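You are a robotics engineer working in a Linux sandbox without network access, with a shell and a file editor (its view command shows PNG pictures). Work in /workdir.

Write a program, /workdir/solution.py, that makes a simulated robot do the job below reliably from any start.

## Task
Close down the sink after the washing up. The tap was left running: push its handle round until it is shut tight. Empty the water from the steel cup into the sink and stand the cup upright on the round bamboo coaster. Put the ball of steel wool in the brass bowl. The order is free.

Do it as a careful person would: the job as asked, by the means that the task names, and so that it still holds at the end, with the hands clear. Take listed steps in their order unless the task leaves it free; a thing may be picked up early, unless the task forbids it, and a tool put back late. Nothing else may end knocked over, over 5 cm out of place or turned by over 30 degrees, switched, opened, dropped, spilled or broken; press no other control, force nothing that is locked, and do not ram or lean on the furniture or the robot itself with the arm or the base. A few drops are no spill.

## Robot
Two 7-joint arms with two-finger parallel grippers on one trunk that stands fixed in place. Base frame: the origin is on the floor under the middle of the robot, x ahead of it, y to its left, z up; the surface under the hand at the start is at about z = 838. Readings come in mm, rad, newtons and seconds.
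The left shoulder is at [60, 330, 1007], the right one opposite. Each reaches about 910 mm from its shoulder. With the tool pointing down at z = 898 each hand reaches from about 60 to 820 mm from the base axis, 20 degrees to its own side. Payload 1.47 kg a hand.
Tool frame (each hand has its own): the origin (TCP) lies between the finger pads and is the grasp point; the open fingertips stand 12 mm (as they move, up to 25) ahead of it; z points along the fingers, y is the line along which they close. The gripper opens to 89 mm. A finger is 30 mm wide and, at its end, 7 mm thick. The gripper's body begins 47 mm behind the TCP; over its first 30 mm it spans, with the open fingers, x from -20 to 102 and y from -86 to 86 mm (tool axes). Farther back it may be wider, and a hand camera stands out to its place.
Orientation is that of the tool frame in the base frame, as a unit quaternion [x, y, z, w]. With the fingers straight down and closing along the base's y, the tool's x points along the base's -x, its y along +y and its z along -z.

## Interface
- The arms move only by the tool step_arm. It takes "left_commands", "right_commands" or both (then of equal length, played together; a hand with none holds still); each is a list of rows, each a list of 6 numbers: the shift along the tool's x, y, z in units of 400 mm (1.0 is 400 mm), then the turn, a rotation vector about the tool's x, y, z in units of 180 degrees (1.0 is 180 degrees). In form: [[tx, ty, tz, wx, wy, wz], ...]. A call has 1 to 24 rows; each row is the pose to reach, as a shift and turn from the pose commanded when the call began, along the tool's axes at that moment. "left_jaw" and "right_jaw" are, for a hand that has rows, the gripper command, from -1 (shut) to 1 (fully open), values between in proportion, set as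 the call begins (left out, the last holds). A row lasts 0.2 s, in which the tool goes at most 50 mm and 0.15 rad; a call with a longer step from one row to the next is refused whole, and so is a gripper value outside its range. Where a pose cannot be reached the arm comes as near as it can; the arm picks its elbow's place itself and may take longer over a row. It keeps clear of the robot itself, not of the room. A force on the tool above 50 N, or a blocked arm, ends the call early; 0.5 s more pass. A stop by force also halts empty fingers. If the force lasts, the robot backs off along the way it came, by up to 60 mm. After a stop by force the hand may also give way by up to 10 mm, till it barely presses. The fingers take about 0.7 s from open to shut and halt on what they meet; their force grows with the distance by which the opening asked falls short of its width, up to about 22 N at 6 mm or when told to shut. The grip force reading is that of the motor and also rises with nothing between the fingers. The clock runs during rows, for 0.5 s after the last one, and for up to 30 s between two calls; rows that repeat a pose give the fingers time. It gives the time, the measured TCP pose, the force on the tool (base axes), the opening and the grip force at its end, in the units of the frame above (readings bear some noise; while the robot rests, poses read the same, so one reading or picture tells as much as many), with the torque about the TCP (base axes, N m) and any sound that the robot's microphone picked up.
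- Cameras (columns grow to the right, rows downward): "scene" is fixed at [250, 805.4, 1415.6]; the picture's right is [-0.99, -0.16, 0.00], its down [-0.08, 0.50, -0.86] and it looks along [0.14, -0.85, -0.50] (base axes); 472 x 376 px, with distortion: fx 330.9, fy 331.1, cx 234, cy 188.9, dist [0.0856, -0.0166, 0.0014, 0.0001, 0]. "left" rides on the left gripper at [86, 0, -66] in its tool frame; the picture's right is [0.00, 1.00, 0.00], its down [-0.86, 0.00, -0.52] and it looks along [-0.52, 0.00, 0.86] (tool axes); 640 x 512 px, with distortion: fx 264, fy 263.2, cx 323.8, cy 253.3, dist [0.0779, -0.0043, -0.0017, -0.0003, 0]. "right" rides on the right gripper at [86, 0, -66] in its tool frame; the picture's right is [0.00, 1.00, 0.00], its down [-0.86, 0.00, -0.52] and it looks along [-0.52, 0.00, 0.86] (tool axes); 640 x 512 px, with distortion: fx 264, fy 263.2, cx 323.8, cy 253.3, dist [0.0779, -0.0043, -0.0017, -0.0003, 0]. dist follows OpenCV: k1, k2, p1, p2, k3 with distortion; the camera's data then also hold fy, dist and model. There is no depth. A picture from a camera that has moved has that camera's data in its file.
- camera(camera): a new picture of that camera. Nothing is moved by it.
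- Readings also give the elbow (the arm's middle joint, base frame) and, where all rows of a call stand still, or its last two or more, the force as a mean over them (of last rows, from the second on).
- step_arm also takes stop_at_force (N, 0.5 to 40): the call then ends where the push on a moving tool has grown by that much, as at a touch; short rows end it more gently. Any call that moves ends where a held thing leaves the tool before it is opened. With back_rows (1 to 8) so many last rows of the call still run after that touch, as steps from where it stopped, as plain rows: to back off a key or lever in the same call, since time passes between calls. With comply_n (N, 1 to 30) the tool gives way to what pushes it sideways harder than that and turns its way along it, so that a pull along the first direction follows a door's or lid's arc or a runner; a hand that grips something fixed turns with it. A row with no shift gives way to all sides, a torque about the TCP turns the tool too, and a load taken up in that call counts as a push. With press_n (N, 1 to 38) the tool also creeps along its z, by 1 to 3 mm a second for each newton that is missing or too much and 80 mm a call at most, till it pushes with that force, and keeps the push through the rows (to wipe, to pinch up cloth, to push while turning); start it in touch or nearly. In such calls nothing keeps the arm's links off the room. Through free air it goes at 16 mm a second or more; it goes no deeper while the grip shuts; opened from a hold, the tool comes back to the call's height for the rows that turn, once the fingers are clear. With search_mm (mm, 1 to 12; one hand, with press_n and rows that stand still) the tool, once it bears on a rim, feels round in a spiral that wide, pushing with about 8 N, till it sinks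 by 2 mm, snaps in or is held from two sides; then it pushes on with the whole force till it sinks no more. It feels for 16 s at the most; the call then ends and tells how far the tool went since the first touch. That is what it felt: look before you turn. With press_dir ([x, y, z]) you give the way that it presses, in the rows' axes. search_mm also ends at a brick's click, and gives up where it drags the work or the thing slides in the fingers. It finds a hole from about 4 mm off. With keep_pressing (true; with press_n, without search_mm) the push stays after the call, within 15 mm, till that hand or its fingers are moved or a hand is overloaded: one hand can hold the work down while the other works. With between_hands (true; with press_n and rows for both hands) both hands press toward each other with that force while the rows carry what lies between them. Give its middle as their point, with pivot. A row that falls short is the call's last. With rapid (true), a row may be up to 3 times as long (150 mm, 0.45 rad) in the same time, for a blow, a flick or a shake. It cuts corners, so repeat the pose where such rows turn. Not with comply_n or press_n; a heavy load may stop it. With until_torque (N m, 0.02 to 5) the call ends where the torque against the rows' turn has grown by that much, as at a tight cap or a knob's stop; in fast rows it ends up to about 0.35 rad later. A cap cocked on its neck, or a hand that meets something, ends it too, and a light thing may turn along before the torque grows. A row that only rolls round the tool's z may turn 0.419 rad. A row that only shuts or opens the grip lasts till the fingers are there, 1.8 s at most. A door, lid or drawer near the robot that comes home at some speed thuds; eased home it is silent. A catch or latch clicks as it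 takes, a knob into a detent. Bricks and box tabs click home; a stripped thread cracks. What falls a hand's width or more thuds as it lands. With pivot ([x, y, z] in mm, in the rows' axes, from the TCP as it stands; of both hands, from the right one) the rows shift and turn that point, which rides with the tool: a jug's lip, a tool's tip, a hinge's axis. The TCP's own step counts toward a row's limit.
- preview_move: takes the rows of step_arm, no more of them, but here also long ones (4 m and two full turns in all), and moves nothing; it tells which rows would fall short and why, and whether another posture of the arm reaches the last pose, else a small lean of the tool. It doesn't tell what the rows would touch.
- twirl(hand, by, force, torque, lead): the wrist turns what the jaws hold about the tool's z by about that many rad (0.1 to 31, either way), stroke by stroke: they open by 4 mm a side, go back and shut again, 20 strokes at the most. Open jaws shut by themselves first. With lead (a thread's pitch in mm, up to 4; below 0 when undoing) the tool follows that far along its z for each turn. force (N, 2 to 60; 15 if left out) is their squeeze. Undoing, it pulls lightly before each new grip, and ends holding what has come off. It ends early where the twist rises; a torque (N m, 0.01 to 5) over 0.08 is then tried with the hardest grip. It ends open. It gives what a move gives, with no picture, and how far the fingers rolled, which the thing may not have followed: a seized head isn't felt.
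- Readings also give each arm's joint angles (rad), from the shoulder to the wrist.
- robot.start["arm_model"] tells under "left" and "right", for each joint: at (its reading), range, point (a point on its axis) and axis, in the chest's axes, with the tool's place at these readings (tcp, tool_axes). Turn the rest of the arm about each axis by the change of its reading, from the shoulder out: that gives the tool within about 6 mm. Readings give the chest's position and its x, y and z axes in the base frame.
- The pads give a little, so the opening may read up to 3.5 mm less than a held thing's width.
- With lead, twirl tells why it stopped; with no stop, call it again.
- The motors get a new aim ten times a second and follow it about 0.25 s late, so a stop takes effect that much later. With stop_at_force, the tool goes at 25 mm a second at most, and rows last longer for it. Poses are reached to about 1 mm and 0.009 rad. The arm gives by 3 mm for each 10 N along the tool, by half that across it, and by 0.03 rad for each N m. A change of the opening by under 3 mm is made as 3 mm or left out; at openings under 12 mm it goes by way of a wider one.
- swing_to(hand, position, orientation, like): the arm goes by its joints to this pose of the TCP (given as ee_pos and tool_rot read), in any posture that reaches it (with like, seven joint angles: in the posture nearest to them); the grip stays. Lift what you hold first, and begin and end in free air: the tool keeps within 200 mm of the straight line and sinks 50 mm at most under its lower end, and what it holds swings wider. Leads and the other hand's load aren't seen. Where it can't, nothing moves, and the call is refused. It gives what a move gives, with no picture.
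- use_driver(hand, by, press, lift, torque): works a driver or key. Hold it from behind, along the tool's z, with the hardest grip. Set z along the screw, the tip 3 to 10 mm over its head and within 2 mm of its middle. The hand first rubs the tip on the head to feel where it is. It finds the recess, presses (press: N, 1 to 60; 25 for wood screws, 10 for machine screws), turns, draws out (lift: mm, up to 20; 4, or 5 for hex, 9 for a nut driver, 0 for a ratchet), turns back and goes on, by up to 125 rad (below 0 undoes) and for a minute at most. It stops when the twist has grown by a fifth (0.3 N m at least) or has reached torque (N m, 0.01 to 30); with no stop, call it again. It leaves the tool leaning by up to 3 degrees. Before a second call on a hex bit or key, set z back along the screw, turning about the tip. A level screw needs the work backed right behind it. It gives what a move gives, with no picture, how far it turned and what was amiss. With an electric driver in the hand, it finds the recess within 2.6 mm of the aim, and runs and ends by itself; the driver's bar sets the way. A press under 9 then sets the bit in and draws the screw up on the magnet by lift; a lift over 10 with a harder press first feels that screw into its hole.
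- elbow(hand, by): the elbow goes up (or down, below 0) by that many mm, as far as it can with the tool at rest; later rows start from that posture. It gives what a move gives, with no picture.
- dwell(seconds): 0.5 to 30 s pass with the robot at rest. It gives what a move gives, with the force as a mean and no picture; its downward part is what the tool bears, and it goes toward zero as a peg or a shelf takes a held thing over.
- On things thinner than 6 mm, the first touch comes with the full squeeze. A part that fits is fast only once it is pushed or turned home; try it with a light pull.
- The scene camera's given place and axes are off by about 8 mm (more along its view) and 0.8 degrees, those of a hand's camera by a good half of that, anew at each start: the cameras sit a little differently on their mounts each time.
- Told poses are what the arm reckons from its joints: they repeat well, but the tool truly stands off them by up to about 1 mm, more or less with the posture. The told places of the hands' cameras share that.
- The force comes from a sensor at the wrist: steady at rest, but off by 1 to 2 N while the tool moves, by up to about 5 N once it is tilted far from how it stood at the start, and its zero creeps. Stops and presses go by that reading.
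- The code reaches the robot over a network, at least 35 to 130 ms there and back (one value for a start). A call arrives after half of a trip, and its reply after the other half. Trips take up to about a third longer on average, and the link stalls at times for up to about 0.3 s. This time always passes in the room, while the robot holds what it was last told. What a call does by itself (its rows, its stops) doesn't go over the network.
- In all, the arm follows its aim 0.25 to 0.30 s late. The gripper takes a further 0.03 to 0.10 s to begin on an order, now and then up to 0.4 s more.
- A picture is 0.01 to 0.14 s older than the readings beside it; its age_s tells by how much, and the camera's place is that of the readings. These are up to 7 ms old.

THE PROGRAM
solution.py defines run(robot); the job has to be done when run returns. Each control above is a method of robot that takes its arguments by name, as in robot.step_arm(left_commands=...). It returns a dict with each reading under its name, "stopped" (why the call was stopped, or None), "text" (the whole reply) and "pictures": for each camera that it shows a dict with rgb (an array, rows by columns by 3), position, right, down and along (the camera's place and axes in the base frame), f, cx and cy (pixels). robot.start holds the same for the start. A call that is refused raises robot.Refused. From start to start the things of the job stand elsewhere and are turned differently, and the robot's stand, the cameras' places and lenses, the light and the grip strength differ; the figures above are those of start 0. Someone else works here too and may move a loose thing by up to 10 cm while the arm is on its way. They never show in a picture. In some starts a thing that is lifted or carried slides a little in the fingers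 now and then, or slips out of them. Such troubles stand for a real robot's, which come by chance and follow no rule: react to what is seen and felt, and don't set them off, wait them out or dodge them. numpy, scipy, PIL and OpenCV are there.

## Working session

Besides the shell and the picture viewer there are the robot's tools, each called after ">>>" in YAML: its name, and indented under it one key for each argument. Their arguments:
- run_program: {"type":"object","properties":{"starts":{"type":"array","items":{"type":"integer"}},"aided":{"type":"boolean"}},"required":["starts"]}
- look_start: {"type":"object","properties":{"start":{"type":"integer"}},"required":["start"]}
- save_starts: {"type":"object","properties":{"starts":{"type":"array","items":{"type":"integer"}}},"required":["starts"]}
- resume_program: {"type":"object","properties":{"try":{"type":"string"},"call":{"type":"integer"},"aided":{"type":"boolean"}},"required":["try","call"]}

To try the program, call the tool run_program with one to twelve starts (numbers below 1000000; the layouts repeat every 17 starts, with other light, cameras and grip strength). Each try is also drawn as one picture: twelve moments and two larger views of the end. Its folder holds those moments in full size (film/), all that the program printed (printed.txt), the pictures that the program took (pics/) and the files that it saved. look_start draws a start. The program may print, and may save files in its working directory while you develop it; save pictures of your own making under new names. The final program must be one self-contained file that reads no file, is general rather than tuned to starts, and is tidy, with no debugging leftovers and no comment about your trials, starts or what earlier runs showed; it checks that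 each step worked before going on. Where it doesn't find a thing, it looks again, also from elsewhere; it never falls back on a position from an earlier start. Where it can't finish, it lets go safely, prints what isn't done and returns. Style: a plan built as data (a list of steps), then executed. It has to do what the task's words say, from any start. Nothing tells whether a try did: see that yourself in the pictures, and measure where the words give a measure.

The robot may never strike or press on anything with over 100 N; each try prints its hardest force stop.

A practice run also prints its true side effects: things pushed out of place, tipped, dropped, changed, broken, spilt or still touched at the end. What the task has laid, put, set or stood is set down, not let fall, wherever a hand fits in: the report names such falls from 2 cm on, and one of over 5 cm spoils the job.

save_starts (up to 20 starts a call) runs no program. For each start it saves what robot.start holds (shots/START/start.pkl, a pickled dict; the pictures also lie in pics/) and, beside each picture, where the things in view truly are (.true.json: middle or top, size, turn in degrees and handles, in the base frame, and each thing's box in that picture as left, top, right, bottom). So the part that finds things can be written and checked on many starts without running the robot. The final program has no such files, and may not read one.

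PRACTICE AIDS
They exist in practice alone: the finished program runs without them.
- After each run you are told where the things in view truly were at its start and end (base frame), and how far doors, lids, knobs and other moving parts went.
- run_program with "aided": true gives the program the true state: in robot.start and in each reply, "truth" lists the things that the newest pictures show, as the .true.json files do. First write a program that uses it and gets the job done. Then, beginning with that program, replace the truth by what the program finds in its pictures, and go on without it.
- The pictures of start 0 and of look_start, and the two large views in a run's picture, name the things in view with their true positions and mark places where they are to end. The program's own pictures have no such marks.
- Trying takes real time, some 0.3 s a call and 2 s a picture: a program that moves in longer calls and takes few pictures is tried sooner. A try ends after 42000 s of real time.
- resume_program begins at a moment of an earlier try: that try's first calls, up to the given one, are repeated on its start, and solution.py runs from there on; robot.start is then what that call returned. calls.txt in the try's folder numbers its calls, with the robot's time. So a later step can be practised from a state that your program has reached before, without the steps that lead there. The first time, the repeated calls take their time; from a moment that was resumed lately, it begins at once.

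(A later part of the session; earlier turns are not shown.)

>>> run_program:
  starts: [43,44,46,47,48,49]

```text
start 43: the program ran to its end; ended at 236 s after 132 calls; force stops 0; side effects: none; picture: runs/019_start43/film.png
truly, at the start (base frame, mm): kitchen tap middle [745.0, -162.0, 1033.0], turned to 55.0 degrees (shut 0.0, open 90.0); steel cup middle [475.0, 311.0, 891.0], turned -178.0 degrees; steel sink middle [560.0, -155.0, 755.0], turned -90.0 degrees; bamboo coaster middle [357.0, 315.0, 841.0], turned 7.0 degrees; steel scourer middle [573.0, 117.0, 855.0], turned 147.0 degrees; bell metal bowl middle [602.0, 292.0, 861.0], turned -168.0 degrees; kitchen light switch middle [141.0, -644.0, 1262.0], turned to 22.0 degrees (shut 0.0, open 22.0); yard light switch middle [109.0, -644.0, 1264.0], turned to 0.0 degrees (shut 0.0, open 22.0); exhaust fan switch middle [77.0, -644.0, 1264.0], turned to 0.0 degrees (shut 0.0, open 22.0); wash shed light switch middle [45.0, -644.0, 1262.0], turned to 22.0 degrees (shut 0.0, open 22.0)
truly, at the end (base frame, mm): kitchen tap middle [742.0, -155.0, 1033.0], turned to -0.0 degrees (shut 0.0, open 90.0); steel cup middle [359.0, 315.0, 897.0], turned -167.0 degrees; steel sink middle [560.0, -155.0, 755.0], turned -90.0 degrees; bamboo coaster middle [357.0, 315.0, 841.0], turned 7.0 degrees; steel scourer middle [607.0, 296.0, 865.0], turned 144.0 degrees; bell metal bowl middle [602.0, 293.0, 861.0], turned -168.0 degrees; white mug middle [627.0, 470.0, 887.0], turned 80.0 degrees; sponge middle [738.0, 206.0, 938.0]; kitchen left window bolt middle [771.0, 132.0, 1128.0], slid to 32.0 (shut 0.0, open 32.0); dish soap dispenser middle [738.0, 205.0, 882.0], turned -90.0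 degrees; white mug middle [724.0, 458.0, 887.0], turned -50.0 degrees; white mug middle [620.0, 591.0, 887.0], turned 90.0 degrees; kitchen right window bolt middle [771.0, 29.0, 1128.0], slid to 32.0 (shut 0.0, open 32.0); wooden spatula middle [701.0, 590.0, 954.0], turned 91.0 degrees
truly, parts that move: kitchen tap turns from 0 (shut) to 90 (open) degrees: 55 at the start, -0 to 55 on the way, -0 at the end; kitchen light switch turns from 0 (shut) to 22 (open) degrees: 22 at the start, 22 to 22 on the way, 22 at the end; yard light switch turns from 0 (shut) to 22 (open) degrees: 0 at the start, 0 to 0 on the way, 0 at the end; exhaust fan switch turns from 0 (shut) to 22 (open) degrees: 0 at the start, 0 to 0 on the way, 0 at the end; wash shed light switch turns from 0 (shut) to 22 (open) degrees: 22 at the start, 22 to 22 on the way, 22 at the end; kitchen left window bolt slides from 0 (shut) to 32 (open) mm: 32 at the start, 32 to 32 on the way, 32 at the end; kitchen right window bolt slides from 0 (shut) to 32 (open) mm: 32 at the start, 32 to 32 on the way, 32 at the end; kitchen right window turns from 0 (shut) to 85 (open) degrees: 0 at the start, 0 to 0 on the way, 0 at the end
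Trouble: the left hand did not get to its goal (stopped in row 5 (left hand): the held thing left the tool; the commanded pose is now the measured one).
Trouble: the left hand did not get to its goal (stopped in row 4 (left hand): the held thing left the tool; the commanded pose is now the measured one).
Trouble: the left hand did not get to its goal (stopped in row 5 (left hand): the held thing left the tool; the commanded pose is now the measured one).
All done.

start 44: the program ran to its end; ended at 160 s after 89 calls; force stops 0; side effects: none; picture: runs/019_start44/film.png
truly, at the start (base frame, mm): kitchen tap middle [745.0, -312.0, 1033.0], turned to 55.0 degrees (shut 0.0, open 90.0); steel cup middle [358.0, 117.0, 891.0], turned 37.0 degrees; steel sink middle [560.0, -305.0, 755.0], turned -90.0 degrees; bamboo coaster middle [382.0, 321.0, 841.0], turned 86.0 degrees; steel scourer middle [617.0, 9.0, 855.0], turned -63.0 degrees; bell metal bowl middle [605.0, 148.0, 861.0], turned -132.0 degrees
truly, at the end (base frame, mm): steel cup middle [384.0, 318.0, 897.0], turned 73.0 degrees; steel sink middle [560.0, -305.0, 755.0], turned -90.0 degrees; bamboo coaster middle [382.0, 321.0, 841.0], turned 86.0 degrees; steel scourer middle [607.0, 151.0, 865.0], turned -43.0 degrees; bell metal bowl middle [605.0, 148.0, 861.0], turned -132.0 degrees; white mug middle [627.0, 320.0, 887.0], turned 80.0 degrees; sponge middle [738.0, 55.0, 938.0]; kitchen left window bolt middle [771.0, -18.0, 1128.0], slid to 32.0 (shut 0.0, open 32.0); dish soap dispenser middle [738.0, 55.0, 882.0], turned -90.0 degrees; white mug middle [724.0, 308.0, 887.0], turned -50.0 degrees; white mug middle [620.0, 440.0, 887.0], turned 90.0 degrees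; kitchen right window bolt middle [771.0, -121.0, 1128.0], slid to 32.0 (shut 0.0, open 32.0); wooden spatula middle [701.0, 440.0, 954.0], turned 91.0 degrees
truly, parts that move: kitchen tap turns from 0 (shut) to 90 (open) degrees: 55 at the start, -0 to 55 on the way, -0 at the end; kitchen left window bolt slides from 0 (shut) to 32 (open) mm: 32 at the start, 32 to 32 on the way, 32 at the end; kitchen right window bolt slides from 0 (shut) to 32 (open) mm: 32 at the start, 32 to 32 on the way, 32 at the end; kitchen right window turns from 0 (shut) to 85 (open) degrees: 0 at the start, 0 to 0 on the way, 0 at the end
All done.

start 46: the program ran to its end; ended at 161 s after 88 calls; force stops 0; side effects: none; picture: runs/019_start46/film.png
truly, at the start (base frame, mm): kitchen tap middle [845.0, -212.0, 1033.0], turned to 55.0 degrees (shut 0.0, open 90.0); steel cup middle [443.0, 91.0, 891.0], turned 161.0 degrees; steel sink middle [660.0, -205.0, 755.0], turned -90.0 degrees; bamboo coaster middle [524.0, 291.0, 841.0], turned -69.0 degrees; steel scourer middle [573.0, 85.0, 855.0], turned 79.0 degrees; bell metal bowl middle [649.0, 229.0, 861.0], turned 176.0 degrees
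truly, at the end (base frame, mm): steel cup middle [527.0, 293.0, 897.0], turned 170.0 degrees; steel sink middle [660.0, -205.0, 755.0], turned -90.0 degrees; bamboo coaster middle [524.0, 291.0, 841.0], turned -69.0 degrees; steel scourer middle [650.0, 228.0, 865.0], turned 81.0 degrees; bell metal bowl middle [648.0, 229.0, 861.0], turned 176.0 degrees; wash shed light switch middle [145.0, -694.0, 1262.0], turned to 22.0 degrees (shut 0.0, open 22.0); white mug middle [727.0, 420.0, 887.0], turned 80.0 degrees; sponge middle [838.0, 156.0, 938.0]; kitchen left window bolt middle [871.0, 82.0, 1128.0], slid to 32.0 (shut 0.0, open 32.0); dish soap dispenser middle [838.0, 155.0, 882.0], turned -90.0 degrees; white mug middle [824.0, 408.0, 887.0], turned -50.0 degrees; white mug middle [720.0, 541.0, 887.0], turned 90.0 degrees; kitchen right window bolt middle [871.0, -21.0, 1128.0], slid to 32.0 (shut 0.0, open 32.0); wooden spatula middle [801.0, 540.0, 954.0], turned 91.0 degrees
truly, parts that move: kitchen tap turns from 0 (shut) to 90 (open) degrees: 55 at the start, -0 to 55 on the way, -0 at the end; kitchen left window bolt slides from 0 (shut) to 32 (open) mm: 32 at the start, 32 to 32 on the way, 32 at the end; kitchen right window bolt slides from 0 (shut) to 32 (open) mm: 32 at the start, 32 to 32 on the way, 32 at the end; kitchen right window turns from 0 (shut) to 85 (open) degrees: 0 at the start, 0 to 0 on the way, 0 at the end; wash shed light switch turns from 0 (shut) to 22 (open) degrees: 22 at the start, 22 to 22 on the way, 22 at the end
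All done.

start 47: the program ran to its end; ended at 185 s after 104 calls; force stops 0; side effects: none; picture: runs/019_start47/film.png
truly, at the start (base frame, mm): kitchen tap middle [695.0, -262.0, 1033.0], turned to 55.0 degrees (shut 0.0, open 90.0); steel cup middle [370.0, 50.0, 891.0], turned -90.0 degrees; steel sink middle [510.0, -255.0, 755.0], turned -90.0 degrees; bamboo coaster middle [310.0, 171.0, 841.0], turned 122.0 degrees; steel scourer middle [486.0, 97.0, 855.0], turned -12.0 degrees; bell metal bowl middle [410.0, 311.0, 861.0], turned 45.0 degrees; kitchen light switch middle [91.0, -744.0, 1262.0], turned to 22.0 degrees (shut 0.0, open 22.0); yard light switch middle [59.0, -744.0, 1264.0], turned to 0.0 degrees (shut 0.0, open 22.0); exhaust fan switch middle [27.0, -744.0, 1264.0], turned to 0.0 degrees (shut 0.0, open 22.0); wash shed light switch middle [-5.0, -744.0, 1262.0], turned to 22.0 degrees (shut 0.0, open 22.0); kitchen left window bolt middle [721.0, 32.0, 1128.0], slid to 32.0 (shut 0.0, open 32.0)
truly, at the end (base frame, mm): kitchen tap middle [692.0, -255.0, 1033.0], turned to -0.0 degrees (shut 0.0, open 90.0); steel cup middle [312.0, 171.0, 897.0], turned -57.0 degrees; steel sink middle [510.0, -255.0, 755.0], turned -90.0 degrees; bamboo coaster middle [310.0, 171.0, 841.0], turned 122.0 degrees; steel scourer middle [406.0, 308.0, 865.0], turned 3.0 degrees; bell metal bowl middle [409.0, 310.0, 861.0], turned 45.0 degrees; white mug middle [577.0, 370.0, 887.0], turned 80.0 degrees; sponge middle [688.0, 106.0, 938.0]; kitchen left window bolt middle [721.0, 32.0, 1128.0], slid to 32.0 (shut 0.0, open 32.0); dish soap dispenser middle [688.0, 105.0, 882.0], turned -90.0 degrees; white mug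 middle [674.0, 358.0, 887.0], turned -50.0 degrees; white mug middle [570.0, 491.0, 887.0], turned 90.0 degrees; kitchen right window bolt middle [721.0, -71.0, 1128.0], slid to 32.0 (shut 0.0, open 32.0)
truly, parts that move: kitchen tap turns from 0 (shut) to 90 (open) degrees: 55 at the start, -0 to 55 on the way, -0 at the end; kitchen light switch turns from 0 (shut) to 22 (open) degrees: 22 at the start, 22 to 22 on the way, 22 at the end; yard light switch turns from 0 (shut) to 22 (open) degrees: 0 at the start, 0 to 0 on the way, 0 at the end; exhaust fan switch turns from 0 (shut) to 22 (open) degrees: 0 at the start, 0 to 0 on the way, 0 at the end; wash shed light switch turns from 0 (shut) to 22 (open) degrees: 22 at the start, 22 to 22 on the way, 22 at the end; kitchen left window bolt slides from 0 (shut) to 32 (open) mm: 32 at the start, 32 to 32 on the way, 32 at the end; kitchen right window bolt slides from 0 (shut) to 32 (open) mm: 32 at the start, 32 to 32 on the way, 32 at the end; kitchen right window turns from 0 (shut) to 85 (open) degrees: 0 at the start, 0 to 0 on the way, 0 at the end
Trouble: the left hand did not get to its goal (stopped in row 5 (left hand): the held thing left the tool; the commanded pose is now the measured one).
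All done.

start 48: the program ran to its end; ended at 163 s after 89 calls; force stops 0; side effects: none; picture: runs/019_start48/film.png
truly, at the start (base frame, mm): kitchen tap middle [745.0, -162.0, 1033.0], turned to 55.0 degrees (shut 0.0, open 90.0); steel cup middle [339.0, 189.0, 891.0], turned -116.0 degrees; steel sink middle [560.0, -155.0, 755.0], turned -90.0 degrees; bamboo coaster middle [415.0, 349.0, 841.0], turned -115.0 degrees; steel scourer middle [573.0, 175.0, 855.0], turned -49.0 degrees; bell metal bowl middle [582.0, 320.0, 861.0], turned -107.0 degrees; yard light switch middle [109.0, -644.0, 1264.0], turned to 0.0 degrees (shut 0.0, open 22.0); exhaust fan switch middle [77.0, -644.0, 1264.0], turned to 0.0 degrees (shut 0.0, open 22.0); wash shed light switch middle [45.0, -644.0, 1262.0], turned to 22.0 degrees (shut 0.0, open 22.0); kitchen left window bolt middle [771.0, 132.0, 1128.0], slid to 32.0 (shut 0.0, open 32.0); kitchen right window bolt middle [771.0, 29.0, 1128.0], slid to 32.0 (shut 0.0, open 32.0)
truly, at the end (base frame, mm): kitchen tap middle [742.0, -155.0, 1033.0], turned to -0.0 degrees (shut 0.0, open 90.0); steel cup middle [416.0, 345.0, 897.0], turned -114.0 degrees; steel sink middle [560.0, -155.0, 755.0], turned -90.0 degrees; bamboo coaster middle [415.0, 349.0, 841.0], turned -115.0 degrees; steel scourer middle [583.0, 322.0, 865.0], turned 8.0 degrees; bell metal bowl middle [582.0, 319.0, 861.0], turned -107.0 degrees; kitchen light switch middle [141.0, -644.0, 1262.0], turned to 22.0 degrees (shut 0.0, open 22.0); yard light switch middle [109.0, -644.0, 1264.0], turned to 0.0 degrees (shut 0.0, open 22.0); exhaust fan switch middle [77.0, -644.0, 1264.0], turned to 0.0 degrees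 (shut 0.0, open 22.0); white mug middle [627.0, 470.0, 887.0], turned 80.0 degrees; wash shed light switch middle [45.0, -644.0, 1262.0], turned to 22.0 degrees (shut 0.0, open 22.0); sponge middle [738.0, 205.0, 938.0]; kitchen left window bolt middle [771.0, 132.0, 1128.0], slid to 32.0 (shut 0.0, open 32.0); dish soap dispenser middle [738.0, 205.0, 882.0], turned -90.0 degrees; white mug middle [724.0, 458.0, 887.0], turned -50.0 degrees; white mug middle [620.0, 590.0, 887.0], turned 90.0 degrees
truly, parts that move: kitchen tap turns from 0 (shut) to 90 (open) degrees: 55 at the start, -0 to 55 on the way, -0 at the end; yard light switch turns from 0 (shut) to 22 (open) degrees: 0 at the start, 0 to 0 on the way, 0 at the end; exhaust fan switch turns from 0 (shut) to 22 (open) degrees: 0 at the start, 0 to 0 on the way, 0 at the end; wash shed light switch turns from 0 (shut) to 22 (open) degrees: 22 at the start, 22 to 22 on the way, 22 at the end; kitchen left window bolt slides from 0 (shut) to 32 (open) mm: 32 at the start, 32 to 32 on the way, 32 at the end; kitchen right window bolt slides from 0 (shut) to 32 (open) mm: 32 at the start, 32 to 32 on the way, 32 at the end; kitchen right window turns from 0 (shut) to 85 (open) degrees: 0 at the start, 0 to 0 on the way, 0 at the end; kitchen light switch turns from 0 (shut) to 22 (open) degrees: 22 at the start, 22 to 22 on the way, 22 at the end
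All done.

start 49: the program ran to its end; ended at 247 s after 143 calls; force stops 1, the hardest at 50 N; side effects: none; picture: runs/019_start49/film.png
truly, at the start (base frame, mm): kitchen tap middle [745.0, -212.0, 1033.0], turned to 55.0 degrees (shut 0.0, open 90.0); steel cup middle [389.0, 99.0, 891.0], turned -166.0 degrees; steel sink middle [560.0, -205.0, 755.0], turned -90.0 degrees; bamboo coaster middle [417.0, 430.0, 841.0], turned -91.0 degrees; steel scourer middle [583.0, 61.0, 855.0], turned 82.0 degrees; bell metal bowl middle [509.0, 245.0, 861.0], turned -171.0 degrees; kitchen light switch middle [141.0, -694.0, 1262.0], turned to 22.0 degrees (shut 0.0, open 22.0); yard light switch middle [109.0, -694.0, 1264.0], turned to 0.0 degrees (shut 0.0, open 22.0); exhaust fan switch middle [77.0, -694.0, 1264.0], turned to 0.0 degrees (shut 0.0, open 22.0); wash shed light switch middle [45.0, -694.0, 1262.0], turned to 22.0 degrees (shut 0.0, open 22.0); kitchen left window bolt middle [771.0, 82.0, 1128.0], slid to 32.0 (shut 0.0, open 32.0)
truly, at the end (base frame, mm): kitchen tap middle [742.0, -205.0, 1033.0], turned to -0.0 degrees (shut 0.0, open 90.0); steel cup middle [419.0, 427.0, 897.0], turned -143.0 degrees; steel sink middle [560.0, -205.0, 755.0], turned -90.0 degrees; bamboo coaster middle [417.0, 430.0, 841.0], turned -91.0 degrees; steel scourer middle [509.0, 246.0, 865.0], turned 84.0 degrees; bell metal bowl middle [509.0, 246.0, 861.0], turned -170.0 degrees; kitchen light switch middle [141.0, -694.0, 1262.0], turned to 22.0 degrees (shut 0.0, open 22.0); yard light switch middle [109.0, -694.0, 1264.0], turned to 0.0 degrees (shut 0.0, open 22.0); exhaust fan switch middle [77.0, -694.0, 1264.0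], turned to 0.0 degrees (shut 0.0, open 22.0); white mug middle [627.0, 420.0, 887.0], turned 80.0 degrees; wash shed light switch middle [45.0, -694.0, 1262.0], turned to 22.0 degrees (shut 0.0, open 22.0); sponge middle [738.0, 155.0, 938.0]; kitchen left window bolt middle [771.0, 82.0, 1128.0], slid to 32.0 (shut 0.0, open 32.0); dish soap dispenser middle [738.0, 155.0, 882.0], turned -90.0 degrees; white mug middle [724.0, 408.0, 887.0], turned -50.0 degrees; white mug middle [620.0, 540.0, 887.0], turned 90.0 degrees
truly, parts that move: kitchen tap turns from 0 (shut) to 90 (open) degrees: 55 at the start, -0 to 55 on the way, -0 at the end; kitchen light switch turns from 0 (shut) to 22 (open) degrees: 22 at the start, 22 to 22 on the way, 22 at the end; yard light switch turns from 0 (shut) to 22 (open) degrees: 0 at the start, 0 to 0 on the way, 0 at the end; exhaust fan switch turns from 0 (shut) to 22 (open) degrees: 0 at the start, 0 to 0 on the way, 0 at the end; wash shed light switch turns from 0 (shut) to 22 (open) degrees: 22 at the start, 22 to 22 on the way, 22 at the end; kitchen left window bolt slides from 0 (shut) to 32 (open) mm: 32 at the start, 32 to 32 on the way, 32 at the end; kitchen right window bolt slides from 0 (shut) to 32 (open) mm: 32 at the start, 32 to 32 on the way, 32 at the end; kitchen right window turns from 0 (shut) to 85 (open) degrees: 0 at the start, 0 to 0 on the way, 0 at the end
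Trouble: the left hand did not get to its goal (stopped in row 5 (left hand): the held thing left the tool; the commanded pose is now the measured one).
Trouble: the left hand did not get to its goal (stopped in row 1 (left hand): the held thing left the tool; the commanded pose is now the measured one).
Trouble: the left hand did not get to its goal (stopped in row 3 (left hand): the held thing left the tool; the commanded pose is now the measured one).
All done.
```

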